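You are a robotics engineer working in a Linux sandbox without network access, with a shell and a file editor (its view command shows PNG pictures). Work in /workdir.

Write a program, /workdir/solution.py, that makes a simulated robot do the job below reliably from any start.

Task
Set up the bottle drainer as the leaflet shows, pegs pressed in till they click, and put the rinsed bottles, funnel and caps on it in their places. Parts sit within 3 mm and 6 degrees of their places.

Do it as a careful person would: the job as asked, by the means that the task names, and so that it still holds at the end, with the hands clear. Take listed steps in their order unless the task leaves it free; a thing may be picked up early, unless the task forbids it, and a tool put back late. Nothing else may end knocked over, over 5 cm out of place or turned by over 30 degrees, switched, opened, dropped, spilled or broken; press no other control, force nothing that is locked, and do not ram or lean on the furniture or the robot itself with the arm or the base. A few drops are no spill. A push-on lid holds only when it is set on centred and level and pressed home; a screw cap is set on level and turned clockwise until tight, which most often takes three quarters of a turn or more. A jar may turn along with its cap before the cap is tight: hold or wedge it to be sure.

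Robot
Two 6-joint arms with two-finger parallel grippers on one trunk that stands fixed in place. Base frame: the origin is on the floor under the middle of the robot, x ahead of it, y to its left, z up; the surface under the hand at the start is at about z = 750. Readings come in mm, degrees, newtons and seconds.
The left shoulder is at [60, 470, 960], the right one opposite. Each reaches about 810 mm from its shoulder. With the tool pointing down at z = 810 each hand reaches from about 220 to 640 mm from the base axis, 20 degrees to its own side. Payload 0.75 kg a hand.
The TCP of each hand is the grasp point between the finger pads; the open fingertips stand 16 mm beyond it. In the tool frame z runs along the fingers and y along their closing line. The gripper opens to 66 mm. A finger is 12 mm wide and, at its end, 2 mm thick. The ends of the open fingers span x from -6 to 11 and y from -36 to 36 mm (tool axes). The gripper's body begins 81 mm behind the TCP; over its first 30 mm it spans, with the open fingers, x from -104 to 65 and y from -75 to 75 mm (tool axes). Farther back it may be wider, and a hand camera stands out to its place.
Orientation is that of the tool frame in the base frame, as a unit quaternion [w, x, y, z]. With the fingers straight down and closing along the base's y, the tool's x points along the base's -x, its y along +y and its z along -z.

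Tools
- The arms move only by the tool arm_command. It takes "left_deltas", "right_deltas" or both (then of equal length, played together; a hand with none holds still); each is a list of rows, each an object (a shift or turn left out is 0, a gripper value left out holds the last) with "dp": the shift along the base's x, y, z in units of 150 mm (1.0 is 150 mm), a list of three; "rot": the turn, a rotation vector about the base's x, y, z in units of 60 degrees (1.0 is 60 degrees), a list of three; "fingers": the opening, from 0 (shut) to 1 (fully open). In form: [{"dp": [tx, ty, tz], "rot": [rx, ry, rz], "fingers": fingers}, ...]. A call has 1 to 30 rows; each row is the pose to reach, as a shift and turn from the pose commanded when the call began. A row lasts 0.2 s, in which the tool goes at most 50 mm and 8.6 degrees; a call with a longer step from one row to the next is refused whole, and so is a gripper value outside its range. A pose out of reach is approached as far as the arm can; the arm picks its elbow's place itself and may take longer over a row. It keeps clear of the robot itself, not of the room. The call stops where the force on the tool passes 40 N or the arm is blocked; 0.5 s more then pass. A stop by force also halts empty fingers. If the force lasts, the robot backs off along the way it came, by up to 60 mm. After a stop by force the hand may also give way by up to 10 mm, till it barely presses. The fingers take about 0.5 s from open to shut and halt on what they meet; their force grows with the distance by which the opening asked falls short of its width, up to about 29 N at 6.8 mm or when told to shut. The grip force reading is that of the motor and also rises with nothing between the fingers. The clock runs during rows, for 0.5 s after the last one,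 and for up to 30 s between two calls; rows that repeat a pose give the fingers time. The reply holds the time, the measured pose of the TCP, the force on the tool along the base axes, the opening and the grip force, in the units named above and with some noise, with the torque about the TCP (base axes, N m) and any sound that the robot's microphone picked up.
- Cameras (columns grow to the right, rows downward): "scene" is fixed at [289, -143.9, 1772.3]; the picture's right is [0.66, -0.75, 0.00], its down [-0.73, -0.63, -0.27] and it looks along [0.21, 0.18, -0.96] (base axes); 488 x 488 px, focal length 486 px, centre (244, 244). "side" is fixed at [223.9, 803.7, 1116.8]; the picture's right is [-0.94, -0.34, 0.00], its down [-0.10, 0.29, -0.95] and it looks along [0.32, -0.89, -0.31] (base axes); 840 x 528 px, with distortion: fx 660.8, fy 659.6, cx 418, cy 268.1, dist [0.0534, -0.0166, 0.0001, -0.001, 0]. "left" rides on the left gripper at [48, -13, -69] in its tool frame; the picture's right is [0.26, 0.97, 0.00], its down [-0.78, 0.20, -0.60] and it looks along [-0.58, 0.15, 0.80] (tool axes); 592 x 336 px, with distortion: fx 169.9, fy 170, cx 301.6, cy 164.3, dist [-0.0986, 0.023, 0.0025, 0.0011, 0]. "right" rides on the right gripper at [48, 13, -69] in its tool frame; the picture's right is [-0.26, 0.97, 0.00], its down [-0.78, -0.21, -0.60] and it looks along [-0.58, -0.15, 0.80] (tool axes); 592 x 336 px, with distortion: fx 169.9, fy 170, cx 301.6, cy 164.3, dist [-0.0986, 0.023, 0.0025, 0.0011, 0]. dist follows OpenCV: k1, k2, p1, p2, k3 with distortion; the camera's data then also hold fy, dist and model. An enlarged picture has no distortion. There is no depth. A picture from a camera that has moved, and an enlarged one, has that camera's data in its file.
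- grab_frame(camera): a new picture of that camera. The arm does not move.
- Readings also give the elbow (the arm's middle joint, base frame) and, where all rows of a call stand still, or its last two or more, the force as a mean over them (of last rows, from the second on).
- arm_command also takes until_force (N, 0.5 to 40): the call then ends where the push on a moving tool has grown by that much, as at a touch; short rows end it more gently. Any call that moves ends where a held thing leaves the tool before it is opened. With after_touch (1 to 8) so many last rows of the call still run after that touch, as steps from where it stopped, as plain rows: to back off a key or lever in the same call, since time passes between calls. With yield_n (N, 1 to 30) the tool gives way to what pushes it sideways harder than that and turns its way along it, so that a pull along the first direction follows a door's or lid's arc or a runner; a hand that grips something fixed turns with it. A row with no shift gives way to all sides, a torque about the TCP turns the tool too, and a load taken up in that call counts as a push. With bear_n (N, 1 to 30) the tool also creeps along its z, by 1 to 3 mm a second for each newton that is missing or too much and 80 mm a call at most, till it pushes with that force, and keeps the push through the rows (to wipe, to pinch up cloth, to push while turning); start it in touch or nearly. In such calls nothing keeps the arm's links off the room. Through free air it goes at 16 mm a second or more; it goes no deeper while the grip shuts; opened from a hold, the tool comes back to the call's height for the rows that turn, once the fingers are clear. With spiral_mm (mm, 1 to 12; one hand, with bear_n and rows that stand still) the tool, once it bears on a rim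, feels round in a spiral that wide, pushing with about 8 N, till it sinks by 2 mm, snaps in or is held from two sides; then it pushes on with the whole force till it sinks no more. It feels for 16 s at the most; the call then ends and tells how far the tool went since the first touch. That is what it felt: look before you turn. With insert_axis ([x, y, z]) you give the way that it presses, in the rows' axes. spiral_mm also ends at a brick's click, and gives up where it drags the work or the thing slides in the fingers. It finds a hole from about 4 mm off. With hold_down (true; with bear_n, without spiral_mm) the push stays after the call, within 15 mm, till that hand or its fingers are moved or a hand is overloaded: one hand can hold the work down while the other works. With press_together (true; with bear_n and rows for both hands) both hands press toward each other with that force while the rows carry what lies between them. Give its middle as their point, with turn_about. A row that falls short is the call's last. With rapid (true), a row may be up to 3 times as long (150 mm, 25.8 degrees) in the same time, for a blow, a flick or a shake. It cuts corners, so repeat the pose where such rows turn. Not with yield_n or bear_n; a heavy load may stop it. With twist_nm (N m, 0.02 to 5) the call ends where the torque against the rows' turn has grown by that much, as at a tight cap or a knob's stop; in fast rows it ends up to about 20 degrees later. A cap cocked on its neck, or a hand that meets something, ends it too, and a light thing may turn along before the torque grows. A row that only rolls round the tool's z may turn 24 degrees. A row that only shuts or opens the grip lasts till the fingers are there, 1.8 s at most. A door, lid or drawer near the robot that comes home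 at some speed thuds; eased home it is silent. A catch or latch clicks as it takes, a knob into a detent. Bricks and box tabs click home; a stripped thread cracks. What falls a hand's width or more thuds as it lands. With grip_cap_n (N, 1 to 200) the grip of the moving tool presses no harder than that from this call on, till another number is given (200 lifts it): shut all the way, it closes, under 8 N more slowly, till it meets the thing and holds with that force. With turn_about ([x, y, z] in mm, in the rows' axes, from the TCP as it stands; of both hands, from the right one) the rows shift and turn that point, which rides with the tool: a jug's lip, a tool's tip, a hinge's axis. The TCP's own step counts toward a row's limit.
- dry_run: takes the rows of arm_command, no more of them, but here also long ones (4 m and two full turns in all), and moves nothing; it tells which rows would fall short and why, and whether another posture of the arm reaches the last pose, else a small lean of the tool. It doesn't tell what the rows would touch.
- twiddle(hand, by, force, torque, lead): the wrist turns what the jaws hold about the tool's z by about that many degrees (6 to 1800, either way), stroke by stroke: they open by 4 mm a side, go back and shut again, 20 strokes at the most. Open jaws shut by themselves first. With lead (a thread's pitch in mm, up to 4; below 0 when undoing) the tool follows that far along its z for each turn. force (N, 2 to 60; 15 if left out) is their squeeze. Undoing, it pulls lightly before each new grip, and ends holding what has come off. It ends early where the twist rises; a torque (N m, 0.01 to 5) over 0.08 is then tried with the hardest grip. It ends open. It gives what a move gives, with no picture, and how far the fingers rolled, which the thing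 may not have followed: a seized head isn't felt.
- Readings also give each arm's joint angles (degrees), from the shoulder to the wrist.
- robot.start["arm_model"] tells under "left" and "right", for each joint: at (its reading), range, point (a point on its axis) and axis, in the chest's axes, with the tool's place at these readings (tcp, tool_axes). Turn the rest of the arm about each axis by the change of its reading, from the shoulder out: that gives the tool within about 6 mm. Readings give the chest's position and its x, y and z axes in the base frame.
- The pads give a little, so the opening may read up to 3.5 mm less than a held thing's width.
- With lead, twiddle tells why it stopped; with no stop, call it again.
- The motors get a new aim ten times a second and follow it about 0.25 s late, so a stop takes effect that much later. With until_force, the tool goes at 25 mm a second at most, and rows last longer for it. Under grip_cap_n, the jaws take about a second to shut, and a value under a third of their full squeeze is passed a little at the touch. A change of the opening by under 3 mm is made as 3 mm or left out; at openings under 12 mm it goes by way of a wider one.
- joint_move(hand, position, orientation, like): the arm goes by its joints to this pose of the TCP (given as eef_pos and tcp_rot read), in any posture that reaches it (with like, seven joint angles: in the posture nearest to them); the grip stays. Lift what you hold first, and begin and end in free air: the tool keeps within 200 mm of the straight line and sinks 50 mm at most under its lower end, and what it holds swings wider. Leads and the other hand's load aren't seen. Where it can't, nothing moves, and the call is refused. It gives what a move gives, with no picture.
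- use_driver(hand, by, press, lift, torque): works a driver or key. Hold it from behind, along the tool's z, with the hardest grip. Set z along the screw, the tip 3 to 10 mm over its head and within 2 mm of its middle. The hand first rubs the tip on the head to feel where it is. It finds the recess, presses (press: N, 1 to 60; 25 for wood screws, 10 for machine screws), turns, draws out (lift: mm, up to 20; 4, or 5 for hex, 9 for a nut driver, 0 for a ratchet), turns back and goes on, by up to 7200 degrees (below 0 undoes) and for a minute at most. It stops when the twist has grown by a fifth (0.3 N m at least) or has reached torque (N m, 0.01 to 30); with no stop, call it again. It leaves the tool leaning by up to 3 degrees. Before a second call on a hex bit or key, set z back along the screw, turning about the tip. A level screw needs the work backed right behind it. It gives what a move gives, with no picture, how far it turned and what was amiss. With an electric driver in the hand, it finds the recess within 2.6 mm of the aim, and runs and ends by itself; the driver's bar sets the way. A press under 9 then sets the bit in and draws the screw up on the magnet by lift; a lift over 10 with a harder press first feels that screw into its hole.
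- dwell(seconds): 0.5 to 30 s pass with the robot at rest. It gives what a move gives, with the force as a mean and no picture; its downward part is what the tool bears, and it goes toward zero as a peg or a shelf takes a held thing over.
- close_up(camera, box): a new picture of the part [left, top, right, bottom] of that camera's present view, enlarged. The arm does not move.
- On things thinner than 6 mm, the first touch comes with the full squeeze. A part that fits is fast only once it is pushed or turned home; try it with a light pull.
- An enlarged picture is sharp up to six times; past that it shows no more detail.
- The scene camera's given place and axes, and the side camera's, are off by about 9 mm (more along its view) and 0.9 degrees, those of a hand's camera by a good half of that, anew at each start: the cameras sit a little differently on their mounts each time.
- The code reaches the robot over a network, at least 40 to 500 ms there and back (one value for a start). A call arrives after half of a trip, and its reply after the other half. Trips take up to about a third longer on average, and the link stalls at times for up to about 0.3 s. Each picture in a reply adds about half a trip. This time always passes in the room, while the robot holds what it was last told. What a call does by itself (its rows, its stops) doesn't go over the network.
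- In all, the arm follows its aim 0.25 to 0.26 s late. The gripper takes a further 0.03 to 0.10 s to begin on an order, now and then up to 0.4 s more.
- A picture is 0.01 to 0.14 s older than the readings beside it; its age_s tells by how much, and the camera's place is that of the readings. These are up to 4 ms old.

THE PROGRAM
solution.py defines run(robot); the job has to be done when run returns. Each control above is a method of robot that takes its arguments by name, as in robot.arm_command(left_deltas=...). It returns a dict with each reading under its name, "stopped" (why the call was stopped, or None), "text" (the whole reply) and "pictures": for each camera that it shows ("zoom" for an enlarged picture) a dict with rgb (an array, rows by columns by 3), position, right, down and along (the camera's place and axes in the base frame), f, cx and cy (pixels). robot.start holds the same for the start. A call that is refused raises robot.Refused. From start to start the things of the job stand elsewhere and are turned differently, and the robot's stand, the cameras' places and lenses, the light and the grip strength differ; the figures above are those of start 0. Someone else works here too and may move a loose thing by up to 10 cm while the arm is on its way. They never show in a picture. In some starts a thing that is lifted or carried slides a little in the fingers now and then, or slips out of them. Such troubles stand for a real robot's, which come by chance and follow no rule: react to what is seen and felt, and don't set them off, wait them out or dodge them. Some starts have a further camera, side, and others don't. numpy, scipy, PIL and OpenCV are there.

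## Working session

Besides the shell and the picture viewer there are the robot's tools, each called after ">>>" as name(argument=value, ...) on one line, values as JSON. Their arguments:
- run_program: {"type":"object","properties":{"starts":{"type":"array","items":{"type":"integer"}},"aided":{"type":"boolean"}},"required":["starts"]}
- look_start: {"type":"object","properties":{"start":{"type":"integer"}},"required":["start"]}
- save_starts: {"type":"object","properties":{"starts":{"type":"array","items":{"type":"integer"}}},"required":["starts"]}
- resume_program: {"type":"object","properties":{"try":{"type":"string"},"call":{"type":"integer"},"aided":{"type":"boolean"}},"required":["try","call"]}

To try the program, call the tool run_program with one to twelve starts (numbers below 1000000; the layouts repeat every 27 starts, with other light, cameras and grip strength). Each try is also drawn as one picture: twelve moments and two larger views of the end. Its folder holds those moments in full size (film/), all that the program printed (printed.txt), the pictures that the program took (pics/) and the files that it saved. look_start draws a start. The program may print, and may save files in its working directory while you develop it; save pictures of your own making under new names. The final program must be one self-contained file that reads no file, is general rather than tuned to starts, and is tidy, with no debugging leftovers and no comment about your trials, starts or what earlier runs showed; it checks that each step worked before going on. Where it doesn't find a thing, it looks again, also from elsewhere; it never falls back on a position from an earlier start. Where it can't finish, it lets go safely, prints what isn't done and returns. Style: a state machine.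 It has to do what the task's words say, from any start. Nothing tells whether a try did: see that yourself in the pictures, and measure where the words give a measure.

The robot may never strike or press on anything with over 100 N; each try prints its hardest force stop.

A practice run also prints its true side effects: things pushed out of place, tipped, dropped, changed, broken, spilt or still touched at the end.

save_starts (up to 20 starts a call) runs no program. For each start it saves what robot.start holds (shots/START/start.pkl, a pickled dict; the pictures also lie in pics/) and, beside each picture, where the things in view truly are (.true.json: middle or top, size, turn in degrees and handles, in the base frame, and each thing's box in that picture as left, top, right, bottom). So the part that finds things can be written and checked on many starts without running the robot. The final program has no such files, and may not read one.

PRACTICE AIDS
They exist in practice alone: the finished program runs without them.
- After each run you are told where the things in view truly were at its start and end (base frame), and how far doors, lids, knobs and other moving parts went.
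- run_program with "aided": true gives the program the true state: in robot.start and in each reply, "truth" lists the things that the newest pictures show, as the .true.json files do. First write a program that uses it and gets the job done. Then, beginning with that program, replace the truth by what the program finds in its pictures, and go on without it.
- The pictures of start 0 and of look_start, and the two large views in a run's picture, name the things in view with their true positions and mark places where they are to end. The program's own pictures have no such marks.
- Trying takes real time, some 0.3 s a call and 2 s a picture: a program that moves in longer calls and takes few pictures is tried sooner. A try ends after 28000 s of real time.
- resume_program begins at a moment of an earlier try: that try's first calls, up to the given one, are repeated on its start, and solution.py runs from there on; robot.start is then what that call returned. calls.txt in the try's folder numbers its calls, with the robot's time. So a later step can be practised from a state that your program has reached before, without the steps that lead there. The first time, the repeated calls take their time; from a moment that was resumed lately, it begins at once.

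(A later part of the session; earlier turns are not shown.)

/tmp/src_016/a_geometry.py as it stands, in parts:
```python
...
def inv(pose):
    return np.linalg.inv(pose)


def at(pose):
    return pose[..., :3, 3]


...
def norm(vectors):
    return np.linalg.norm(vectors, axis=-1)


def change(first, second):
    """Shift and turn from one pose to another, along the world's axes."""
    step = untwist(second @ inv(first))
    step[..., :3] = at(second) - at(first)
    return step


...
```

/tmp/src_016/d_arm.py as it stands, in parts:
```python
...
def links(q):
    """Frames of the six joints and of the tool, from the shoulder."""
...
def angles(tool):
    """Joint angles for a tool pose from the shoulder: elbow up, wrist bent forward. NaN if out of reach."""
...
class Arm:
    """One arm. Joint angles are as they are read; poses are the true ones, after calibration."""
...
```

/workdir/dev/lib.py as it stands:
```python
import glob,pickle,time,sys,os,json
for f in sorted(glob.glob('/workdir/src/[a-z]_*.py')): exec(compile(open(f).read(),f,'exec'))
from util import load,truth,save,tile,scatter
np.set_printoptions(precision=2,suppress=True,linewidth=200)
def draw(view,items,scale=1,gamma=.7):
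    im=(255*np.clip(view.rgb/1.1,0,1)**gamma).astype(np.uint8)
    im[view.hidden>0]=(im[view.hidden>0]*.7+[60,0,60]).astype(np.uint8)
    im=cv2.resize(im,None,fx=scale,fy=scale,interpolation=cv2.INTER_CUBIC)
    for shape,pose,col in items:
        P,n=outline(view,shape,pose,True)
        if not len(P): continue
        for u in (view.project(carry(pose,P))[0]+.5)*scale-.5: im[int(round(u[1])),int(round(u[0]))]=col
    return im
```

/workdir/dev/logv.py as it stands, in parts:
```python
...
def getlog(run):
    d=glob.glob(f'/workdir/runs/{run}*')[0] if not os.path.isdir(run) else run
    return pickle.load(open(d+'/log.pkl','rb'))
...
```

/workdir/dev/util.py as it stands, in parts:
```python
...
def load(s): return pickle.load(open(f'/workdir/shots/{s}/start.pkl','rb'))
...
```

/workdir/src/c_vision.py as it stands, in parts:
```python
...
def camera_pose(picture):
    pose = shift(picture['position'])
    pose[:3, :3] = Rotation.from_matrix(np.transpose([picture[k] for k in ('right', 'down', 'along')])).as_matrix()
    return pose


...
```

View /workdir/start0/pics/000_scene.png

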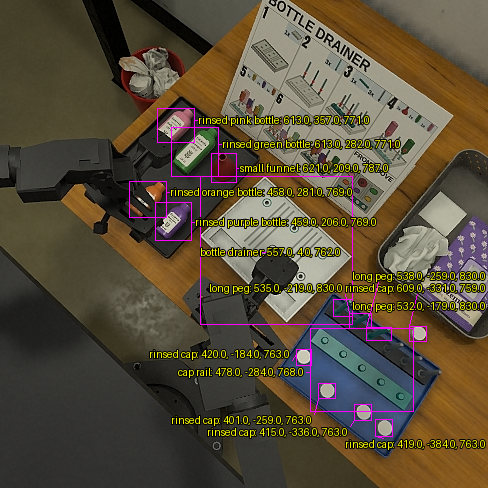

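```bash
cd /workdir; grep -v "'scene'\|DRAINER" runs/016_start13/trace.txt | sed -n '1,200p' | cut -c1-170
```

```text
[0 0] == start None  cpu 1
[4 9] == survey None  cpu 1
[8 9]   found cap rail[ 350 -286  776] funnel[450 227 787] green bottle[447 301 771] pink bottle[451 376 771] purple bottle[288 236 770] orange bottle[292 311 770] yellow
[8 9] == calibrate None  cpu 3
[36 76]   errors [ 0.01  0.2  -0.35  1.38 -0.58 -3.54 -0.92 -6.59  0.09 -0.05  0.22  0.05 -0.03  0.45  0.91] [ 0.25  0.3  -0.33  1.42  2.3   2.13 -4.48 -1.18 -5.07  0.54 
[36 76] == fetch left long peg  cpu 8
[37 84]     settle right 1 err [-0.91  0.65 -4.72 -0.02  0.09  0.73] q [ 62.  32. 103. -62.  65. 132.]
[38 84]     fit#101 LONG_PEG teal ['right'] sup 0.91/194 [-0.43  0.36  0.63 -0.03  0.05 -0.45]
[40 88]     settle right 2 err [-0.49 -0.44  1.02 -0.08 -0.08 -0.03] q [ 60.  33. 103. -63.  65. 132.]
[41 90]     steer right err [ 0.99  1.09 -0.54 -0.26  0.14 -0.04]
[42 91]     gripped right 8.4 N 33.2
[43 93] == align left long peg right h49 tilt52 head-30 roll0 cpu 8
[44 97]     settle right 1 err [-1.49  1.48  0.6   0.45 -0.24  0.39] q [ 59.  52.  61. -55.  30.  74.]
[47 100]     fit#104 LONG_PEG teal ['right', 'left'] sup 0.85/207 [-0.08  0.43 -0.35  0.44  0.04 -2.43]
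[47 100]   measure slide 3.5 offset [-1.22  0.44 30.75] turn [-1.52 -1.3   0.53]
[50 108]     settle right 3 err [ 0.82  0.49  1.61  0.09 -0.16 -0.15] q [ 58.  53.  61. -56.  28.  76.]
[52 108]     fit#107 LONG_PEG teal ['right', 'left'] sup 0.88/209 [-0.21 -0.02 -0.09 -0.08  0.06  0.19]
[52 108]   measure slide 0.4 offset [ 1.32  0.99 22.11] turn [ 0.32 -0.08 -0.23]
[55 116]     settle right 3 err [ 1.21 -0.46 -0.9  -0.07 -0.08  0.01] q [ 58.  54.  61. -56.  28.  76.]
[57 116]     fit#110 LONG_PEG teal ['right', 'left'] sup 0.85/204 [-0.47 -0.09  0.16 -0.07  0.05  0.12]
[57 116]   measure slide 0.6 offset [ 1.04 -0.46 17.32] turn [-0.07  0.07  0.08]
[57 116] == press left long peg right h48 tilt52 head30 roll0 cpu 9
[58 118]     push 4 offset [-0.14 -1.01  4.78] F [2.5, 2.1, 8.1]
[59 120]   reply: heard: snap
[59 120]     push 12 offset [-1.65 -2.52 -0.57] F [2.5, 2.6, 16.6]
[62 124] == fetch middle long peg  cpu 9
[64 133]     settle right 1 err [-0.1   0.64 -4.99 -0.15  0.05  0.61] q [ 56.  25. 111. -59.  57. 127.]
[65 133]     fit#111 LONG_PEG teal ['right'] sup 0.90/194 [-0.45  0.41  0.8  -0.    0.05 -0.09]
[66 136]     settle right 1 err [ 0.25  0.24  1.03  0.01 -0.14  0.15] q [ 55.  26. 111. -60.  56. 127.]
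[67 138]     steer right err [ 1.42 -0.46 -0.06 -0.   -0.15  0.05]
[68 139]     gripped right 8.4 N 32.6
[69 140] == align middle long peg right h49 tilt45 head-30 roll0 cpu 10
[71 148]     settle right 2 err [ 0.66  0.86 -0.67  0.32 -0.28 -0.68] q [ 38.  46.  70.  50.  44. -78.]
[74 152]     fit#114 LONG_PEG teal ['right', 'left'] sup 0.85/177 [-0.13  0.2   0.57  0.14  0.01 -0.69]
[74 152]   measure slide 1.2 offset [-2.16  1.68 29.02] turn [ 0.06 -0.79 -0.66]
[75 154]     settle right 1 err [-0.19 -0.06  0.11 -0.09 -0.03  0.31] q [ 37.  48.  69.  50.  46. -79.]
[77 154]     fit#117 LONG_PEG teal ['right', 'left'] sup 0.83/175 [ 0.09  0.07 -0.46 -0.03 -0.12 -0.06]
[77 154]   measure slide 0.6 offset [ 0.97 -0.21 20.31] turn [ 0.12 -0.06  0.3 ]
[77 154] == press middle long peg right h48 tilt45 head90 roll0 cpu 10
[78 157]     push 4 offset [0.4  0.04 4.98] F [-7.2, -5.1, 10.1]
[79 159]   reply: heard: snap
[79 159]     push 12 offset [-0.7  -1.24 -0.45] F [-3.9, -2.6, 16.0]
[82 164] == fetch right long peg  cpu 10
[85 176]     settle right 2 err [ 0.47  0.55 -4.07  0.06  0.04  0.49] q [ 53.  28. 108. -53.  64. 133.]
[86 176]     fit#118 LONG_PEG teal ['right'] sup 0.85/195 [-0.93  0.14  0.8  -0.02  0.01 -0.4 ]
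[87 179]     settle right 1 err [-0.02 -0.8   0.04 -0.05 -0.02  0.16] q [ 51.  29. 108. -54.  63. 133.]
[88 180]     steer right err [ 0.19 -0.11  0.21 -0.1  -0.05  0.11]
[89 182]     gripped right 8.2 N 33.1
[90 183] == align right long peg right h37 tilt45 head-45 roll0 cpu 12
[92 192]     settle right 2 err [-0.02  0.07 -3.13 -0.07 -0.26 -0.61] q [ 30.  39.  88.  58.  44. -95.]
[95 195]     fit#121 LONG_PEG teal ['right', 'left'] sup 0.75/151 [-0.33 -0.04  1.04  0.11  2.11 -0.49]
[95 195]   measure slide 4.4 offset [-0.98  0.09 26.06] turn [-2.22 -0.5  -0.58]
[98 203]     settle right 3 err [ 0.01 -0.44  0.04 -0.1   0.23 -0.02] q [  29.   40.   88.   62.   45. -100.]
[100 203]     fit#124 LONG_PEG teal ['right', 'left'] sup 0.73/152 [-0.24 -0.09  0.49 -0.01  0.49  0.14]
[100 203]   measure slide 1.3 offset [ 0.64 -0.38 20.11] turn [-0.54  0.25 -0.1 ]
[100 203] == press right long peg right h37 tilt45 head90 roll0 cpu 12
[101 205]     push 4 offset [ 0.71  3.56 11.35] F [-3.5, -2.5, 16.0]
[103 208] TROUBLE press right long peg the right long peg did not snap in
[103 208] == recover right long peg right h37 tilt45 head90 roll0 cpu 12
[103 208] == survey right long peg  cpu 12
[109 216]   found right long peg? cap rail[ 365 -293  776] funnel[459 224 787] green bottle[455 298 771] pink bottle[458 373 771] purple bottle[297 230 770] orange bottle
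[109 216] == align right long peg right h37 tilt48 head-45 roll0 cpu 15
[111 227]     settle right 2 err [-0.22  1.71 -2.74  0.18  0.13  0.69] q [ 55.  38.  89. -66.  43. 107.]
[114 231]     fit#192 LONG_PEG teal ['right', 'left'] sup 0.89/194 [ 0.89  0.09 -1.09 -0.07 -1.2   0.03]
[114 231]   measure slide 3.3 offset [-1.75  1.5  27.01] turn [ 0.14 -0.99  0.48]
[116 236]     settle right 2 err [0.51 0.47 0.06 0.01 0.04 0.05] q [ 54.  40.  88. -65.  43. 106.]
[118 236]     fit#195 LONG_PEG teal ['right', 'left'] sup 0.87/182 [-0.02 -0.03  0.16 -0.05  0.11 -0.07]
[118 236]   measure slide 0.3 offset [ 1.15  1.18 20.26] turn [0.05 0.03 0.09]
[119 239]     settle right 1 err [-0.09  0.35  0.14 -0.13  0.03  0.03] q [ 55.  40.  88. -65.  43. 106.]
[121 239]     fit#198 LONG_PEG teal ['right', 'left'] sup 0.93/182 [-0.04 -0.05  0.22 -0.04  0.01 -0.07]
[121 239]   measure slide 0.2 offset [ 0.17 -0.14 19.1 ] turn [-0.15 -0.01  0.  ]
[121 239] == press right long peg right h37 tilt48 head0 roll0 cpu 16
[122 242]     push 4 offset [-0.54 -0.02  4.87] F [-2.2, -4.5, 10.0]
[123 243]   reply: heard: snap
[123 243]     push 12 offset [-1.62 -0.51 -0.64] F [2.4, 2.0, 18.3]
[126 247] == fetch cap rail  cpu 16
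[128 255]     settle right 1 err [ 0.48  0.34 -4.65 -0.01  0.08  0.24] q [ 36.   9. 131. -20.  30.  54.]
[129 255]     fit#199 RAIL teal ['right'] sup 0.99/189 [ 0.27  0.49  0.85 -0.05  0.09 -0.05]
[130 257]     settle right 1 err [ 0.1   0.    0.21 -0.03  0.11  0.03] q [ 36.  11. 131. -20.  28.  55.]
[131 259]     steer right err [-0.99  0.51  1.03 -0.14 -0.01  0.16]
[132 260]     gripped right 12.8 N 32.9
[133 262] == align cap rail right h27 tilt15 head0 roll0 cpu 16
[134 267]     settle right 1 err [ 0.45  1.3  -1.72  0.43 -0.43 -0.11] q [ 63.  44.  69. -17.  62.  76.]
[137 271]     fit#202 RAIL teal ['right', 'left'] sup 0.85/341 [-1.43  0.17  0.81  0.07  0.04  0.12]
[137 271]   measure slide 1.9 offset [-1.11  2.5  28.17] turn [ 0.26 -0.38  0.09]
[140 279]     settle right 3 err [ 0.78  0.35  0.47 -0.   -0.2  -0.16] q [ 63.  45.  69. -17.  61.  76.]
[142 279]     fit#205 RAIL teal ['right', 'left'] sup 0.89/335 [ 0.05 -0.   -0.05 -0.02 -0.13  0.01]
[142 279]   measure slide 0.1 offset [ 1.65  0.92 22.16] turn [ 0.19 -0.37 -0.39]
[144 284]     settle right 2 err [ 0.1   0.29 -0.35  0.01 -0.07  0.04] q [ 63.  45.  69. -17.  61.  76.]
[146 284]     fit#208 RAIL teal ['right', 'left'] sup 0.86/335 [ 0.01  0.01  0.02 -0.02 -0.09 -0.03]
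[146 284]   measure slide 0.1 offset [ 0.51  0.55 20.  ] turn [ 0.06 -0.16  0.12]
[146 284] == press cap rail right h28 tilt15 head0 roll0 cpu 17
[147 286]     push 4 offset [-0.78 -1.09  0.04] F [-4.4, -8.0, 2.9]
[148 288]     push 12 offset [-0.69 -1.14 -0.07] F [0.5, -0.1, 14.2]
[149 289]     push 16 offset [-0.68 -1.24 -0.08] F [0.3, -1.7, 19.9]
[150 291]     push 22 offset [-0.69 -1.33 -0.17] F [-0.9, -4.3, 24.0]
[152 293] TROUBLE press cap rail the cap rail did not snap in
[152 293] == recover cap rail right h28 tilt15 head0 roll0 cpu 17
[152 293] == survey cap rail  cpu 17
[158 303]   found cap rail? funnel[459 224 787] green bottle[455 298 771] pink bottle[458 373 771] purple bottle[297 230 770] orange bottle[300 305 770] yellow bottle[303
[158 303] == align cap rail right h28 tilt15 head1 roll0 cpu 20
[160 313]     settle right 2 err [ 0.1   0.69 -2.83  0.13 -0.49  0.2 ] q [ 63.  44.  69. -17.  62.  76.]
[163 318]     fit#270 RAIL teal ['right', 'left'] sup 0.89/336 [-0.06  0.   -0.17  0.06 -0.25  0.03]
[163 318]   measure slide 0.4 offset [-0.22  0.09 28.01] turn [-0.04 -0.76  0.2 ]
[164 320]     settle right 1 err [0.04 0.16 0.17 0.13 0.05 0.06] q [ 62.  45.  69. -16.  61.  75.]
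[166 320]     fit#273 RAIL teal ['right', 'left'] sup 0.87/335 [ 0.09 -0.16 -0.02 -0.08  0.05  0.03]
[166 320]   measure slide 0.3 offset [ 0.4   1.11 21.67] turn [ 0.35  0.1  -0.04]
[166 320] == press cap rail right h28 tilt15 head1 roll0 cpu 20
[167 323]     push 4 offset [-0.8  -0.77 -0.21] F [-0.8, -2.0, 4.1]
[168 325]     push 12 offset [-0.75 -0.87 -0.21] F [1.2, 2.1, 15.6]
[169 326]     push 16 offset [-0.75 -0.92 -0.24] F [1.4, 0.3, 19.4]
[170 327]     push 22 offset [-0.74 -1.   -0.23] F [-0.1, -3.2, 24.2]
[172 330] TROUBLE press cap rail the cap rail did not snap in
[172 330] == recover cap rail right h28 tilt15 head1 roll0 cpu 20
[172 330] == survey cap rail  cpu 20
[178 339]   found cap rail? funnel[459 224 787] green bottle[455 298 771] pink bottle[458 373 771] purple bottle[297 230 770] orange bottle[300 305 770] yellow bottle[303
[178 339] == align cap rail right h28 tilt15 head0 roll0 cpu 22
[180 350]     settle right 2 err [ 0.39  1.52 -2.3   0.2  -0.41  0.16] q [ 63.  44.  69. -17.  62.  75.]
[183 354]     fit#335 RAIL teal ['right', 'left'] sup 0.89/337 [ 0.02  0.07 -0.07 -0.03 -0.52 -0.  ]
[183 354]   measure slide 0.3 offset [ 0.06  1.39 28.44] turn [ 0.1  -0.96  0.22]
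[186 362]     settle right 3 err [-0.32 -0.52  0.09 -0.1   0.01 -0.13] q [ 62.  45.  69. -16.  62.  75.]
[188 362]     fit#338 RAIL teal ['right', 'left'] sup 0.87/335 [ 0.08  0.06 -0.03  0.02 -0.08  0.03]
[188 362]   measure slide 0.1 offset [ 0.37  0.18 21.48] turn [ 0.06 -0.11 -0.24]
[188 362] == press cap rail right h28 tilt15 head0 roll0 cpu 23
[189 364]     push 4 offset [-0.77 -0.57  0.06] F [2.7, 2.3, 6.5]
[190 366]     push 12 offset [-0.62 -0.68 -0.44] F [1.1, 2.1, 16.4]
[191 367]     push 16 offset [-0.79 -0.72 -0.45] F [-1.3, -6.5, 18.6]
[192 368]     push 22 offset [-0.64 -0.86 -0.43] F [-0.5, -2.6, 24.6]
[194 371] TROUBLE press cap rail the cap rail did not snap in
[194 371] == recover cap rail right h28 tilt15 head0 roll0 cpu 23
[194 371] == survey cap rail  cpu 23
[200 381]   found cap rail? funnel[459 224 787] green bottle[455 298 771] pink bottle[458 373 771] purple bottle[297 230 770] orange bottle[300 305 770] yellow bottle[303
[200 381] == align cap rail right h28 tilt14 head0 roll0 cpu 25
[202 390]     settle right 2 err [ 0.82  0.63 -2.61  0.14 -0.2   0.07] q [ 62.  44.  68. -16.  62.  74.]
[205 395]     fit#400 RAIL teal ['right', 'left'] sup 0.86/338 [ 0.04 -0.07 -0.04 -0.07 -0.47  0.07]
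[205 395]   measure slide 0.4 offset [ 0.63  0.74 28.45] turn [ 0.17 -0.68 -0.02]
[207 400]     settle right 2 err [ 0.05 -0.27 -0.32 -0.15  0.41 -0.2 ] q [ 62.  45.  68. -15.  62.  74.]
[209 400]     fit#403 RAIL teal ['right', 'left'] sup 0.85/335 [ 0.03 -0.07  0.01 -0.03  0.08 -0.01]
[209 400]   measure slide 0.1 offset [ 0.18 -0.19 20.83] turn [-0.04  0.43 -0.16]
[209 400] == press cap rail right h28 tilt14 head0 roll0 cpu 26
[210 403]     push 4 offset [ 0.31 -0.59  4.  ] F [0.5, -1.4, 9.5]
[211 404]     push 12 offset [ 0.51 -0.49  3.99] F [0.5, 2.5, 20.7]
[212 406]     push 16 offset [ 0.51 -0.49  3.99] F [1.0, 0.2, 24.4]
[213 407]     push 22 offset [ 0.55 -0.6   3.99] F [1.3, 4.6, 31.3]
[215 409] TROUBLE press cap rail the cap rail did not snap in
[215 409] == recover cap rail right h28 tilt14 head0 roll0 cpu 26
[215 409] == survey cap rail  cpu 26
[221 419]   found cap rail? funnel[459 224 787] green bottle[455 298 771] pink bottle[458 373 771] purple bottle[297 230 770] orange bottle[300 305 770] yellow bottle[303
[221 419] == align cap rail right h28 tilt14 head0 roll0 cpu 28
[223 429]     settle right 2 err [ 0.38  0.52 -1.37  0.17 -0.22  0.01] q [ 62.  44.  68. -16.  63.  74.]
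[226 434]     fit#465 RAIL teal ['right', 'left'] sup 0.88/336 [-0.03  0.39  0.13  1.27 -0.03  0.12]
[226 434]   measure slide 2.6 offset [-0.19 -0.01 29.29] turn [-1.13 -0.21 -0.37]
[228 439]     settle right 2 err [ 0.15  0.13 -0.12 -0.01  0.21 -0.29] q [ 62.  44.  70. -15.  60.  74.]
[230 439]     fit#468 RAIL teal ['right', 'left'] sup 0.86/332 [ 0.07 -0.06 -0.05 -0.07  0.14  0.07]
[230 439]   measure slide 0.3 offset [ 0.49  0.8  21.17] turn [ 0.22  0.29 -0.37]
[230 439] == press cap rail right h28 tilt14 head0 roll0 cpu 28
[231 442]     push 4 offset [ 0.29 -1.19  4.02] F [0.2, -1.1, 10.6]
[232 443]     push 12 offset [ 0.46 -1.2   3.93] F [4.7, 7.8, 21.8]
[233 444]     push 16 offset [ 0.63 -1.26  3.94] F [3.0, 4.5, 25.4]
[234 446]     push 22 offset [ 0.51 -1.35  3.83] F [6.8, 12.1, 32.0]
[236 448] TROUBLE press cap rail the cap rail did not snap in
[236 448] == recover cap rail right h28 tilt14 head0 roll0 cpu 28
[236 448] == survey cap rail  cpu 28
[242 458]   found cap rail? funnel[459 224 787] green bottle[455 298 771] pink bottle[458 373 771] purple bottle[297 230 770] orange bottle[300 305 770] yellow bottle[303
[242 458] == align cap rail right h28 tilt14 head5 roll0 cpu 31
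[244 468]     settle right 2 err [-0.11  0.55 -2.87  0.03 -0.44  0.3 ] q [ 62.  43.  70. -16.  61.  74.]
[247 473]     fit#530 RAIL teal ['right', 'left'] sup 0.89/337 [-0.02  0.24  0.19  0.64 -0.16  0.42]
[247 473]   measure slide 1.7 offset [-0.39  0.2  27.77] turn [-0.56 -0.59 -0.22]
[248 476]     settle right 1 err [ 0.27  0.29  0.08  0.25  0.23 -0.11] q [ 62.  44.  71. -15.  59.  73.]
[250 476]     fit#533 RAIL teal ['right', 'left'] sup 0.86/332 [ 0.03 -0.17 -0.03 -0.13 -0.02 -0.01]
[250 476]   measure slide 0.3 offset [ 0.58  0.9  21.4 ] turn [ 0.48  0.18 -0.12]
[250 476] == press cap rail right h28 tilt14 head5 roll0 cpu 31
[251 478]     push 4 offset [-0.63 -0.9  -0.09] F [2.2, 1.0, 4.2]
[252 480]     push 12 offset [-0.51 -1.08 -0.43] F [1.2, 2.0, 15.6]
[253 481]     push 16 offset [-0.38 -1.08 -0.42] F [1.0, -0.1, 19.6]
[254 482]     push 22 offset [-0.33 -1.16 -0.54] F [5.3, 5.8, 26.0]
[256 485] TROUBLE press cap rail the cap rail did not snap in
[256 485] == recover cap rail right h28 tilt14 head5 roll0 cpu 31
[256 485] == survey cap rail  cpu 31
[262 494]   found cap rail? funnel[459 224 787] green bottle[455 298 771] pink bottle[458 373 771] purple bottle[297 230 770] orange bottle[300 305 770] yellow bottle[303
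[262 494] == put_back cap rail right h28 tilt14 head7 roll0 cpu 34
[263 503]     settle right 1 err [-1.33  0.25 -4.73 -0.12  0.05  0.16] q [ 34.  12. 130. -15.  28.  48.]
[264 505]     settle right 1 err [-0.29  0.13 -1.11  0.    0.33 -0.15] q [ 34.  11. 129. -14.  29.  47.]
[265 507]     steer right err [-0.11  0.4   1.33  0.05 -0.21  0.34]
[267 510] == fetch left short peg  cpu 34
[268 515]     settle right 1 err [-0.49  0.78 -4.42 -0.25  0.24  0.66] q [ 49.  22. 116. -56.  61. 133.]
[269 515]     fit#593 SHORT_PEG grey ['right'] sup 0.66/170 [ 1.35 -2.19  0.93 -0.05  0.02  0.24]
[270 518]     settle right 1 err [ 0.37 -0.24  0.17 -0.04  0.02 -0.09] q [ 47.  23. 116. -57.  59. 133.]
[271 519]     steer right err [-0.23 -0.05  0.06 -0.04 -0.05 -0.16]
[272 520]     gripped right 7.8 N 33.1
[273 522] == align left short peg right h49 tilt45 head-45 roll0 cpu 35
[274 527]     settle right 1 err [-0.61  2.62 -2.07  0.29 -0.08  0.65] q [ 64.  48.  67. -47.  36.  70.]
[277 531]     fit#596 SHORT_PEG grey ['right', 'left'] sup 0.98/172 [ 2.34  0.04 -2.06 -0.01  0.26 -0.19]
[277 531]   measure slide 3.4 offset [-4.12  0.85 27.53] turn [0.01 0.08 0.8 ]
[280 539]     settle right 3 err [ 0.63  0.94 -0.93  0.42  0.03 -0.14] q [ 64.  49.  66. -48.  35.  72.]
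[282 539]     fit#599 SHORT_PEG grey ['right', 'left'] sup 0.97/174 [ 0.   -0.03  0.06 -0.08  0.   -0.06]
[282 539]   measure slide 0.1 offset [ 1.06  1.83 19.16] turn [ 0.51  0.03 -0.18]
[285 547]     settle right 3 err [-0.4  -0.74 -1.66  0.21  0.13  0.07] q [ 64.  49.  67. -49.  35.  73.]
[287 547]     fit#602 SHORT_PEG grey ['right', 'left'] sup 0.95/174 [-0.12 -0.02  0.07 -0.05  0.1  -0.06]
[287 547]   measure slide 0.2 offset [-0.35 -0.35 17.47] turn [ 0.17  0.23 -0.03]
```

```bash
cd /workdir; ls runs/016_start13/pics | sed -n '60,70p'; ls runs/016_start13/pics | wc -l; f=$(ls runs/016_start13/pics/*.json | grep -v true | sed -n 40p); echo $f; cat $f; echo; sed -n 44,50p runs/016_start13/calls.txt | cut -c1-200; tail -25 runs/016_start13/printed.txt | cut -c1-400
```

```text
094_right.png
096_zoom.json
096_zoom.png
097_right.json
097_right.png
109_zoom.json
109_zoom.png
118_zoom.json
118_zoom.png
119_right.json
119_right.png
266
runs/016_start13/pics/134_zoom.json
{"position": [621.8, -88.7, 1747.4], "right": [0.2953, 0.9554, 0.0], "down": [0.8837, -0.2732, -0.3801], "along": [-0.3631, 0.1123, -0.9249], "f": 931.6, "cx": 7.9, "cy": 205.5, "age_s": 0.091}
44 97.3 s arm_command
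45 99.8 s arm_command
46 99.8 s close_up
47 99.9 s grab_frame
48 102.4 s arm_command
49 105.0 s arm_command
50 107.5 s arm_command
SUMMARY done 7/18; 103 press right long peg: the right long peg did not snap in | 152 press cap rail: the cap rail did not snap in | 172 press cap rail: the cap rail did not snap in | 194 press cap rail: the cap rail did not snap in | 215 press cap rail: the cap rail did not snap in | 236 press cap rail: the cap rail did not snap in | 256 press cap rail: the cap rail did not snap in | 379 hand_ove
```

```bash
cd /workdir; grep -v "'scene'\|DRAINER" runs/016_start13/trace.txt | sed -n '/fetch funnel/,$p' | cut -c1-170 | head -120
```

```text
[337 639] == fetch funnel  cpu 38
[339 648]     settle left 2 err [ 0.87  0.56 -4.35  0.11  0.08 -0.63] q [ -56.   30.  106.   61.   57. -129.]
[340 648]     fit#620 FUNNEL red ['left'] sup 0.99/185 [-0.74 -0.3  -0.06  0.14  0.1  -0.58]
[342 653]     settle left 2 err [ 0.59  0.74 -0.5   0.06  0.23  0.11] q [ -54.   31.  105.   61.   56. -128.]
[343 655]     steer left err [ 0.17 -0.64  0.99 -0.07 -0.2   0.08]
[344 656]     gripped left 16.8 N 32.9
[345 657] == align funnel left h60 tilt50 head30 roll0 cpu 39
[347 668]     settle left 1 err [ 1.52 -0.88 -1.11 -0.12 -0.24 -0.57] q [-61.  40.  56.  47.  59. -76.]
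[350 672]     fit#623 FUNNEL red ['left', 'right'] sup 0.92/288 [-0.23 -0.26  1.04 -0.01  0.29 -0.42]
[350 672]   measure slide 1.1 offset [ -0.03  -0.4  152.41] turn [-0.42  0.06 -0.53]
[353 679]     settle left 3 err [ 0.78 -0.25  0.49 -0.23 -0.01 -0.07] q [-61.  41.  57.  47.  59. -77.]
[355 679]     fit#626 FUNNEL red ['left', 'right'] sup 0.92/283 [ 0.52 -0.42 -1.42 -0.11 -0.67  0.41]
[355 679]   measure slide 1.6 offset [  0.9    0.75 143.06] turn [ 0.13 -0.69  0.03]
[355 679] == lower funnel left h61 tilt50 head-0 roll0 cpu 40
[356 682]     steer left err [-0.29 -0.34 -0.24  0.37 -0.04  0.14]
[357 685]     steer left err [-0.42  0.89  0.5  -0.33 -0.04 -0.05]
[358 687]     steer left err [-1.36  2.43 -5.1   0.76  0.64 -0.  ]
[359 688]     steer left err [ 0.45  0.83  0.58 -0.15  0.03  0.32]
[361 690] == check funnel left h61 tilt50 head-0 roll0 cpu 40
[363 690]     fit#629 FUNNEL red ['left', 'right'] sup 0.84/223 [ 0.45 -0.31 -0.54  0.39  0.07 -1.78]
[363 690]   seat [  0.14  -0.61  -0.31   0.3    0.12 -29.74] miss [1.03 0.31]
[363 690] == fetch green bottle  cpu 40
[364 696]     settle left 1 err [ 0.9   0.38 -3.57  0.09 -0.08 -0.06] q [-24.  25. 103.  -1.  49. -24.]
[365 696]     fit#630 BIG_BOTTLE green ['left'] sup 0.99/176 [-1.15 -0.2  -0.33  0.08  0.26  0.15]
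[366 699]     settle left 1 err [ 0.69  0.31 -0.64  0.12 -0.23 -0.32] q [-25.  27. 104.  -1.  48. -24.]
[367 700]     steer left err [-0.31 -0.03  0.21 -0.19  0.11  0.43]
[368 702]     gripped left 43.3 N 32.7
[369 703] == hand_over green bottle left h76 tilt90 head180 roll180 cpu 40
[372 718]     settle right 2 err [-0.34  2.86 -4.7  -0.98  0.09  0.19] q [  97.   34.  110. -125.   91.  135.]
[373 719]     steer right err [-0.42 -0.11 -4.98 -0.77  0.01  0.18]
[375 719]     fit#631 BIG_BOTTLE green ['right', 'left'] sup 0.52/227 [ 0.57  1.19  3.01  1.04 -2.2   0.42]
[377 724]     settle right 2 err [ 1.34  0.17  1.2   0.05 -0.03 -0.25] q [  90.   35.  103. -133.   86.  134.]
[378 726]     steer right err [-0.07 -0.48 -0.31  0.1   0.09 -0.15]
[379 728]     gripped right 42.0 N 32.7
[379 728] TROUBLE hand_over green bottle the fingers did not close on the green bottle
[379 728] == recover green bottle left h76 tilt90 head180 roll180 cpu 41
[381 730] == survey green bottle  cpu 41
[388 744]   found cap rail[ 359 -294  776] green bottle? pink bottle[458 373 771] purple bottle[297 230 770] orange bottle[300 305 770] yellow bottle[303 380 770] cap 1[ 
[388 744] == align green bottle left h76 tilt90 head-180 roll180 cpu 43
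[388 744] == hand_over green bottle left h76 tilt90 head-180 roll180 cpu 43
[391 758]     settle right 2 err [-0.74  4.87 -6.01 -0.59 -0.28  0.62] q [ 94.  -4. 117. -83.  55.  95.]
[392 760]     steer right err [-1.5  -0.27  0.57 -0.31  0.23  0.07]
[394 760]     fit#688 BIG_BOTTLE green ['right', 'left'] sup 0.59/220 [-0.27  1.65  2.93  4.37 -0.71  0.13]
[395 763]     settle right 1 err [ 0.46  0.58 -0.6   0.1  -0.21  0.15] q [ 85.   0. 115. -90.  42.  97.]
[396 764]     steer right err [-0.31 -0.88  0.45  0.18 -0.13  0.1 ]
[397 766]     gripped right 41.8 N 32.4
[397 766] TROUBLE hand_over green bottle the fingers did not close on the green bottle
```

```bash
cd /workdir/dev; cat > an12.py <<'E'
from logv import *
L=getlog('016_start13'); st=load(13); D={'left':[],'right':[]}
class R: start=st
for v in L['views']:
    if v['camera']=='scene': continue
    fs=[f for f in glob.glob('/workdir/runs/016_start13/pics/%03d_*.json'%v['n']) if 'true' not in f]
    fs=[f for f in fs if 'zoom' in f or v['camera'] in f]
    if not fs: continue
    a=Arm(R,v['camera']); p=json.load(open(fs[0]))
    c=a.shoulder@links(v['q'][v['camera']])[-1]@a.mount
    d=change(c,camera_pose(p))
    if norm(d[:3])<20: D[v['camera']].append(d)
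for h in D: d=np.array(D[h]); print(h,len(d),'mean',d.mean(0),'std',d.std(0),'max',np.abs(d).max(0))
E
python an12.py
```

```text
/workdir/dev/an12.py:13: RuntimeWarning: Mean of empty slice.
  for h in D: d=np.array(D[h]); print(h,len(d),'mean',d.mean(0),'std',d.std(0),'max',np.abs(d).max(0))
numpy/_core/_methods.py:144: RuntimeWarning: invalid value encountered in scalar divide
  ret = ret.dtype.type(ret / rcount)
numpy/_core/_methods.py:222: RuntimeWarning: Degrees of freedom <= 0 for slice
  ret = _var(a, axis=axis, dtype=dtype, out=out, ddof=ddof,
numpy/_core/_methods.py:180: RuntimeWarning: invalid value encountered in divide
  arrmean = um.true_divide(arrmean, div, out=arrmean,
numpy/_core/_methods.py:214: RuntimeWarning: invalid value encountered in scalar divide
  ret = ret.dtype.type(ret / rcount)
Traceback (most recent call last):
  File "/workdir/dev/an12.py", line 13, in <module>
    for h in D: d=np.array(D[h]); print(h,len(d),'mean',d.mean(0),'std',d.std(0),'max',np.abs(d).max(0))
                                                                                       ~~~~~~~~~~~~~^^^
ValueError: zero-size array to reduction operation maximum which has no identity
```

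```bash
cd /workdir; ls runs/016_start13/pics | grep -v json | head -40 | tr '\n' ' '; echo; cd dev; python - <<'E'
from logv import *
L=getlog('016_start13'); print([(v['n'],v['camera']) for v in L['views'][:40]], len(L['views']))
E
```

```text
000_left.png 000_right.png 000_scene.png 000_side.png 006_zoom.png 007_zoom.png 008_zoom.png 009_zoom.png 012_zoom.png 014_zoom.png 017_zoom.png 019_zoom.png 022_zoom.png 028_zoom.png 034_zoom.png 036_zoom.png 039_zoom.png 042_zoom.png 044_zoom.png 047_zoom.png 050_zoom.png 060_zoom.png 061_right.png 066_zoom.png 067_right.png 072_zoom.png 073_right.png 083_zoom.png 093_zoom.png 094_right.png 096_zoom.png 097_right.png 109_zoom.png 118_zoom.png 119_right.png 124_zoom.png 125_right.png 132_zoom.png 133_zoom.png 134_zoom.png 
[(5, 'scene'), (6, 'scene'), (7, 'scene'), (8, 'scene'), (10, 'right'), (12, 'right'), (14, 'right'), (16, 'right'), (18, 'right'), (22, 'right'), (26, 'left'), (28, 'left'), (30, 'left'), (32, 'left'), (34, 'left'), (36, 'left'), (38, 'right'), (46, 'left'), (47, 'right'), (51, 'left'), (52, 'right'), (56, 'left'), (57, 'right'), (65, 'right'), (73, 'left'), (74, 'right'), (76, 'left'), (77, 'right'), (86, 'right'), (94, 'left'), (95, 'right'), (99, 'left'), (100, 'right'), (106, 'scene'), (107, 'scene'), (108, 'scene'), (109, 'scene'), (113, 'left'), (114, 'right'), (117, 'left')] 129
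```

```bash
cd /workdir/dev; cat > an12.py <<'E'
from logv import *
L=getlog('016_start13'); st=load(13); D={'left':[],'right':[]}
class R: start=st
fs=sorted(f for f in glob.glob('/workdir/runs/016_start13/pics/*.json') if 'true' not in f and '/000' not in f)
for v,f in zip(L['views'],fs):
    if v['camera']=='scene': continue
    a=Arm(R,v['camera']); p=json.load(open(f))
    c=a.shoulder@links(v['q'][v['camera']])[-1]@a.mount
    d=change(c,camera_pose(p))
    if norm(d[:3])<20: D[v['camera']].append(d)
for h in D: d=np.array(D[h]); print(h,len(d),'mean',d.mean(0),'std',d.std(0),'max',np.abs(d).max(0))
print(np.array(D['left'])[6:30])
E
python an12.py; ls /tmp/rows.pkl
```

```text
left 44 mean [ 0.34 -0.13 -0.15  0.02 -0.07  0.  ] std [0.56 0.48 0.85 0.1  0.1  0.04] max [1.91 1.21 4.48 0.43 0.39 0.14]
right 49 mean [ 1.22  0.89 -1.04 -0.02 -0.01 -0.03] std [0.4  0.31 0.62 0.08 0.08 0.05] max [2.35 2.22 2.23 0.2  0.24 0.18]
[[ 0.01  0.1  -0.43  0.15  0.    0.  ]
 [ 1.31  0.4   0.57  0.   -0.04  0.02]
 [ 1.91  0.2   0.77 -0.03 -0.06  0.  ]
 [-0.15  0.32 -0.34 -0.01  0.03 -0.04]
 [ 0.55 -0.18  0.06 -0.05 -0.1  -0.03]
 [-0.02  0.15 -0.22 -0.01  0.02  0.01]
 [ 0.98 -0.95  0.58 -0.13 -0.2   0.01]
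 [-0.05  0.31 -0.13  0.03  0.06  0.02]
 [ 0.75 -0.59 -0.03 -0.04 -0.15  0.04]
 [ 1.05 -0.89 -0.03 -0.07 -0.2   0.05]
 [ 0.03  0.01 -0.18  0.15 -0.01  0.02]
 [ 0.33 -0.49 -0.58  0.1  -0.08  0.05]
 [ 0.53 -0.79 -0.78  0.07 -0.12  0.06]
 [-0.03  0.14 -0.46  0.14  0.04 -0.02]
 [ 0.27 -0.16 -0.36  0.09 -0.04 -0.01]
 [-0.02  0.35 -0.52  0.17  0.06 -0.02]
 [ 0.98 -0.65 -0.02  0.01 -0.21  0.02]
 [-0.07  0.02 -0.3   0.11  0.03 -0.03]
 [ 0.53 -0.58  0.    0.   -0.17 -0.02]
 [ 0.04  0.18 -0.42  0.12  0.01  0.  ]
 [ 0.64 -0.32 -0.12  0.01 -0.18  0.03]
 [ 0.17  0.32 -0.51  0.11  0.02 -0.  ]
 [ 0.57 -0.08 -0.21  0.05 -0.1   0.01]
 [ 0.17  0.31 -0.52  0.06  0.04 -0.03]]
/tmp/rows.pkl
```

```bash
cd /workdir/dev; cat > an12.py <<'E'
from logv import *
L=getlog('016_start13'); st=load(13); D={'left':[],'right':[]}
class R: start=st
for h in D:
    a=Arm(R,h); print(h,at(inv(a.shoulder@links(a.q)[-1])@camera_pose(st['pictures'][h])))
fs=sorted(f for f in glob.glob('/workdir/runs/016_start13/pics/*.json') if 'true' not in f and '/000' not in f)
for v,f in zip(L['views'],fs):
    if v['camera']=='scene': continue
    a=Arm(R,v['camera']); p=json.load(open(f)); q=v['q'][v['camera']]
    T=a.shoulder@links(q)[-1]
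    last=[c for c in L['calls'] if c['h']==v['camera'] and c['n']<v['n']][-1]
    q2=angles(inv(a.shoulder)@camera_pose(p)@inv(a.mount))
    if v['camera']=='right' and v['n']<260 or v['n']>335: print(v['n'],v['camera'],last['who'],v['n']-last['n'],at(inv(T)@camera_pose(p)),q2-q,last['way'])
E
python an12.py
```

```text
left [ 47.94 -12.74 -68.94]
right [ 46.34  13.87 -68.6 ]
10 right follow 1 [ 46.65  13.04 -67.94] [ 0.09  0.33 -0.27  0.04 -0.12 -0.07] [ 1.  1.  1.  1. -1.  1.]
12 right follow 1 [ 46.42  11.67 -68.86] [ 0.01  0.48 -0.81 -0.07  0.24  0.15] [ 1.  1. -1. -1.  1. -1.]
14 right follow 1 [ 47.82  11.63 -67.95] [-0.14  0.29 -0.2  -0.31 -0.15  0.21] [ 1. -1.  1. -1. -1.  1.]
16 right follow 1 [ 46.68  13.45 -68.66] [-0.07  0.39 -0.66 -0.    0.24 -0.13] [ 1.  1. -1.  1.  1.  1.]
18 right follow 1 [ 49.32  13.81 -69.18] [ 0.02  0.56 -0.96  0.1   0.18  0.26] [-1. -1. -1.  1.  1.  1.]
22 right follow 1 [ 48.47  12.87 -67.64] [-0.2   0.25 -0.16 -0.12 -0.26  0.04] [ 1. -1.  1. -1. -1. -1.]
38 right settle 1 [ 47.91  14.25 -67.91] [-0.15  0.33 -0.43  0.03 -0.05 -0.13] [-1.  1.  1. -1. -1.  1.]
47 right settle 3 [ 48.58  12.86 -66.94] [-0.04  0.54 -0.66  0.29  0.12 -0.4 ] [ 1.  1.  1. -1. -1.  1.]
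52 right settle 2 [ 47.32  12.73 -67.61] [-0.06  0.39 -0.62  0.29  0.12 -0.39] [ 1.  1.  1. -1. -1.  1.]
57 right settle 2 [ 48.5   12.72 -67.35] [-0.06  0.45 -0.58  0.56  0.08 -0.62] [ 1.  1.  1. -1. -1.  1.]
65 right settle 1 [ 47.61  14.21 -68.38] [-0.1   0.27 -0.37  0.03 -0.04 -0.1 ] [-1.  1.  1. -1. -1.  1.]
74 right settle 3 [ 48.41  12.19 -67.24] [ 0.06  0.38 -0.34 -0.09 -0.08  0.19] [ 1.  1.  1.  1. -1. -1.]
77 right settle 2 [ 48.03  11.34 -68.21] [-0.02  0.34 -0.45 -0.18  0.01  0.16] [ 1.  1.  1.  1. -1. -1.]
86 right settle 1 [ 48.04  14.39 -68.69] [-0.08  0.3  -0.43  0.09  0.04 -0.08] [-1.  1.  1. -1. -1.  1.]
95 right settle 3 [ 48.36  11.69 -67.42] [ 0.03  0.4  -0.35 -0.02 -0.09  0.07] [ 1.  1.  1.  1. -1. -1.]
100 right settle 2 [ 47.56  11.03 -68.24] [-0.    0.32 -0.47 -0.08 -0.04  0.15] [ 1.  1.  1.  1. -1. -1.]
114 right settle 3 [ 48.88  13.32 -67.43] [-0.02  0.42 -0.35  0.07  0.02 -0.06] [ 1.  1.  1. -1. -1.  1.]
118 right settle 2 [ 47.23  13.68 -67.88] [-0.08  0.31 -0.49  0.17  0.02 -0.27] [ 1.  1.  1. -1. -1.  1.]
121 right settle 2 [ 47.55  13.77 -67.88] [-0.03  0.34 -0.46  0.06  0.08 -0.09] [ 1.  1.  1. -1. -1.  1.]
129 right settle 1 [ 46.53  13.5  -68.26] [-0.03  0.33 -0.3  -0.08 -0.06  0.07] [-1.  1. -1. -1. -1.  1.]
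137 right settle 3 [ 47.93  13.04 -67.04] [-0.05  0.44 -0.38  0.12  0.12 -0.31] [ 1.  1.  1. -1. -1.  1.]
142 right settle 2 [ 46.93  13.77 -68.26] [-0.06  0.37 -0.56  0.05  0.21 -0.06] [ 1.  1.  1. -1. -1.  1.]
146 right settle 2 [ 46.51  13.79 -68.47] [-0.08  0.35 -0.59  0.01  0.21 -0.09] [ 1.  1.  1. -1. -1.  1.]
163 right settle 3 [ 47.62  13.05 -67.32] [-0.04  0.38 -0.35  0.    0.16 -0.08] [ 1.  1.  1. -1. -1.  1.]
166 right settle 2 [ 46.86  13.52 -68.47] [-0.07  0.29 -0.45  0.05  0.14 -0.09] [ 1.  1.  1. -1. -1.  1.]
183 right settle 3 [ 47.44  13.25 -67.11] [-0.06  0.43 -0.41  0.01  0.1  -0.13] [ 1.  1.  1. -1. -1.  1.]
188 right settle 2 [ 46.41  13.85 -68.34] [-0.1   0.39 -0.62  0.05  0.2  -0.12] [ 1.  1.  1. -1. -1.  1.]
205 right settle 3 [ 47.06  13.63 -67.37] [-0.07  0.46 -0.54  0.01  0.16 -0.07] [ 1.  1.  1. -1. -1.  1.]
209 right settle 2 [ 46.59  13.62 -68.61] [-0.08  0.31 -0.51  0.01  0.16 -0.1 ] [ 1.  1.  1. -1. -1.  1.]
226 right settle 3 [ 47.57  13.08 -67.21] [-0.04  0.38 -0.33 -0.    0.09 -0.1 ] [ 1.  1.  1. -1. -1.  1.]
230 right settle 2 [ 46.84  13.81 -68.42] [-0.04  0.34 -0.53 -0.03  0.17 -0.04] [ 1.  1.  1. -1. -1.  1.]
247 right settle 3 [ 47.57  13.32 -67.18] [-0.03  0.43 -0.41 -0.01  0.13 -0.06] [ 1.  1.  1. -1. -1.  1.]
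250 right settle 2 [ 46.75  13.56 -68.23] [-0.08  0.33 -0.47  0.02  0.11 -0.09] [ 1.  1.  1. -1. -1.  1.]
340 left settle 1 [ 48.24 -12.22 -69.16] [-0.04  0.    0.15  0.15 -0.08 -0.23] [ 1.  1. -1.  1. -1. -1.]
349 right follow 1 [ 47.57  10.86 -68.44] [ 0.04  0.35 -0.47 -0.05 -0.09  0.11] [ 1.  1. -1.  1. -1. -1.]
350 left settle 3 [ 49.32 -11.72 -67.67] [ 0.06  0.    0.42  0.12 -0.23 -0.21] [ 1.  1.  1.  1. -1. -1.]
354 right follow 6 [ 47.02  10.36 -67.95] [ 0.1   0.43 -0.6   0.   -0.16  0.04] [ 1.  1. -1.  1. -1. -1.]
355 left settle 2 [ 48.11 -12.57 -68.99] [ 0.   -0.02  0.15  0.08 -0.15 -0.09] [ 1.  1.  1.  1. -1. -1.]
362 right follow 14 [ 46.96   9.98 -67.35] [ 0.14  0.56 -0.73  0.04 -0.15  0.05] [ 1.  1. -1.  1. -1. -1.]
363 left follow 2 [ 48.18 -12.21 -69.21] [ 0.   -0.05  0.2   0.08 -0.09 -0.15] [-1.   -1.    1.   -0.17  1.   -1.  ]
365 left settle 1 [ 47.81 -12.66 -69.03] [-0.   -0.    0.07  0.01 -0.1  -0.08] [ 1.  1.  1.  1. -1.  1.]
374 right follow 1 [ 49.11  12.81 -68.02] [-0.19  0.25 -0.26 -0.11 -0.02  0.08] [-1.  -0.6 -1.  -1.  -1.  -1. ]
375 left follow 5 [ 51.46 -13.58 -71.74] [-0.11 -0.35 -0.37 -0.02  0.12 -0.08] [-1. -1. -1. -1.  1. -1.]
393 right follow 1 [ 47.82  12.6  -67.5 ] [-0.2   0.24 -0.12 -0.24 -0.1   0.17] [-1.  1. -1. -1. -1.  1.]
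394 left follow 5 [ 47.81 -13.61 -69.04] [-0.03  0.14 -0.34  0.03 -0.08 -0.03] [-1.  1. -1. -1. -1. -1.]
```

```bash
cd /workdir/dev; sed -i "s/q2=angles(inv(a.shoulder)@camera_pose(p)@inv(a.mount))/M=inv(a.shoulder@links(a.q)[-1])@camera_pose(st['pictures'][v['camera']]); q2=angles(inv(a.shoulder)@camera_pose(p)@inv(M))/; s/at(inv(T)@camera_pose(p)),q2-q/at(camera_pose(p)@inv(M))-at(T),q2-q/" an12.py; python an12.py | sed -n '3,50p' | cut -c1-130
```

```text
10 right follow 1 [-0.3  -0.06 -1.01] [ 0.03  0.05  0.17  0.16 -0.16 -0.28] [ 1.  1.  1.  1. -1.  1.]
12 right follow 1 [ 1.86 -1.09 -0.76] [-0.18  0.28 -0.4  -0.06  0.15 -0.12] [ 1.  1. -1. -1.  1. -1.]
14 right follow 1 [2.65 0.23 1.2 ] [-0.44  0.1  -0.3   0.31 -0.14 -0.65] [ 1. -1.  1. -1. -1.  1.]
16 right follow 1 [-0.29 -0.57  0.02] [ 0.01 -0.16  0.3  -0.02 -0.08  0.15] [ 1.  1. -1.  1.  1.  1.]
18 right follow 1 [1.94 1.98 1.47] [ 0.11  0.68 -1.5   0.14  0.43  0.63] [-1. -1. -1.  1.  1.  1.]
22 right follow 1 [-0.06  2.6  -0.6 ] [ 0.03  0.45 -0.48 -0.02 -0.03  0.07] [ 1. -1.  1. -1. -1. -1.]
38 right settle 1 [-0.18  0.5  -1.74] [ 0.04  0.28 -0.13  0.04 -0.04  0.19] [-1.  1.  1. -1. -1.  1.]
47 right settle 3 [ 0.38 -0.86 -2.91] [-0.07  0.2   0.17 -0.39 -0.18  0.38] [ 1.  1.  1. -1. -1.  1.]
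52 right settle 2 [ 0.63 -0.92 -1.41] [-0.09  0.06  0.2  -0.44 -0.18  0.43] [ 1.  1.  1. -1. -1.  1.]
57 right settle 2 [ 0.11 -1.02 -2.77] [-0.08  0.13  0.23 -0.18 -0.21  0.2 ] [ 1.  1.  1. -1. -1.  1.]
65 right settle 1 [-0.46  0.67 -1.12] [ 0.1   0.18 -0.05  0.   -0.04  0.22] [-1.  1.  1. -1. -1.  1.]
74 right settle 3 [ 1.66 -0.72 -2.6 ] [-0.15  0.41 -0.29  0.    0.01 -0.06] [ 1.  1.  1.  1. -1. -1.]
77 right settle 2 [ 2.49 -1.13 -1.64] [-0.23  0.38 -0.42 -0.11  0.11 -0.08] [ 1.  1.  1.  1. -1. -1.]
86 right settle 1 [-0.58  1.21 -1.23] [ 0.15  0.25 -0.18  0.13  0.04  0.2 ] [-1.  1.  1. -1. -1.  1.]
95 right settle 3 [ 2.14 -0.82 -2.41] [-0.19  0.48 -0.4  -0.02  0.05 -0.11] [ 1.  1.  1.  1. -1. -1.]
100 right settle 2 [ 2.89 -0.78 -1.24] [-0.23  0.42 -0.54 -0.1   0.1  -0.01] [ 1.  1.  1.  1. -1. -1.]
114 right settle 3 [-0.87 -0.48 -2.79] [ 0.05  0.22  0.19 -0.25 -0.07  0.43] [ 1.  1.  1. -1. -1.  1.]
118 right settle 2 [-0.08 -0.17 -1.17] [-0.01  0.11  0.06 -0.15 -0.07  0.22] [ 1.  1.  1. -1. -1.  1.]
121 right settle 2 [-0.3  -0.13 -1.32] [ 0.04  0.14  0.08 -0.25 -0.01  0.4 ] [ 1.  1.  1. -1. -1.  1.]
129 right settle 1 [-0.07 -0.38 -0.32] [-0.03  0.    0.1  -0.13 -0.14  0.12] [-1.  1. -1. -1. -1.  1.]
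137 right settle 3 [-1.25 -0.71 -2.08] [ 0.06  0.06  0.27  0.06 -0.12 -0.12] [ 1.  1.  1. -1. -1.  1.]
142 right settle 2 [-0.53 -0.16 -0.52] [ 0.04  0.    0.1  -0.01 -0.03  0.14] [ 1.  1.  1. -1. -1.  1.]
146 right settle 2 [-0.13 -0.13 -0.15] [ 0.02 -0.02  0.07 -0.04 -0.04  0.1 ] [ 1.  1.  1. -1. -1.  1.]
163 right settle 3 [-1.   -0.92 -1.6 ] [ 0.06  0.01  0.29 -0.05 -0.08  0.11] [ 1.  1.  1. -1. -1.  1.]
166 right settle 2 [-0.54 -0.35 -0.3 ] [ 0.03 -0.08  0.21  0.   -0.1   0.1 ] [ 1.  1.  1. -1. -1.  1.]
183 right settle 3 [-0.74 -0.66 -1.76] [ 0.04  0.06  0.24 -0.04 -0.14  0.06] [ 1.  1.  1. -1. -1.  1.]
188 right settle 2 [-0.03 -0.07 -0.29] [-0.    0.01  0.04  0.   -0.05  0.07] [ 1.  1.  1. -1. -1.  1.]
205 right settle 3 [-0.44 -0.35 -1.39] [ 0.03  0.09  0.12 -0.04 -0.09  0.12] [ 1.  1.  1. -1. -1.  1.]
209 right settle 2 [-0.25 -0.25 -0.04] [ 0.02 -0.08  0.16 -0.03 -0.09  0.08] [ 1.  1.  1. -1. -1.  1.]
226 right settle 3 [-0.95 -0.84 -1.68] [ 0.05  0.    0.33 -0.05 -0.16  0.08] [ 1.  1.  1. -1. -1.  1.]
230 right settle 2 [-0.4  -0.06 -0.24] [ 0.06 -0.03  0.12 -0.08 -0.08  0.14] [ 1.  1.  1. -1. -1.  1.]
247 right settle 3 [-0.89 -0.6  -1.71] [ 0.07  0.06  0.24 -0.06 -0.12  0.12] [ 1.  1.  1. -1. -1.  1.]
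250 right settle 2 [-0.32 -0.29 -0.47] [ 0.02 -0.04  0.18 -0.03 -0.14  0.09] [ 1.  1.  1. -1. -1.  1.]
340 left settle 1 [-0.52  0.21 -0.05] [-0.05 -0.07  0.18  0.12 -0.05 -0.18] [ 1.  1. -1.  1. -1. -1.]
349 right follow 1 [ 3.2  -0.38 -1.1 ] [-0.16  0.55 -0.7  -0.05  0.07 -0.01] [ 1.  1. -1.  1. -1. -1.]
350 left settle 3 [ 0.11  0.93 -2.01] [ 0.05 -0.05  0.45  0.11 -0.2  -0.19] [ 1.  1.  1.  1. -1. -1.]
354 right follow 6 [ 3.57  0.45 -0.98] [-0.09  0.63 -0.84  0.   -0.   -0.07] [ 1.  1. -1.  1. -1. -1.]
355 left settle 2 [-0.12  0.08 -0.06] [-0.   -0.08  0.17  0.07 -0.12 -0.07] [ 1.  1.  1.  1. -1. -1.]
362 right follow 14 [ 3.82  0.96 -1.33] [-0.06  0.76 -0.96  0.04  0.01 -0.07] [ 1.  1. -1.  1. -1. -1.]
363 left follow 2 [-0.35  0.54 -0.07] [-0.   -0.12  0.25  0.07 -0.07 -0.13] [-1.   -1.    1.   -0.17  1.   -1.  ]
365 left settle 1 [0.16 0.13 0.12] [ 0.02 -0.02  0.01  0.01 -0.03 -0.06] [ 1.  1.  1.  1. -1.  1.]
374 right follow 1 [ 2.17 -0.64 -2.04] [-0.28  0.26  0.1  -0.19  0.16  0.4 ] [-1.  -0.6 -1.  -1.  -1.  -1. ]
375 left follow 5 [-0.09 -0.58  4.61] [-0.05 -0.36 -0.38 -0.01  0.17 -0.05] [-1. -1. -1. -1.  1. -1.]
393 right follow 1 [ 1.41 -0.95 -1.42] [-0.21 -0.    0.35 -0.44 -0.13  0.48] [-1.  1. -1. -1. -1.  1.]
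394 left follow 5 [ 0.86 -0.67 -0.08] [ 0.01  0.16 -0.32  0.05 -0.04  0.01] [-1.  1. -1. -1. -1. -1.]
```

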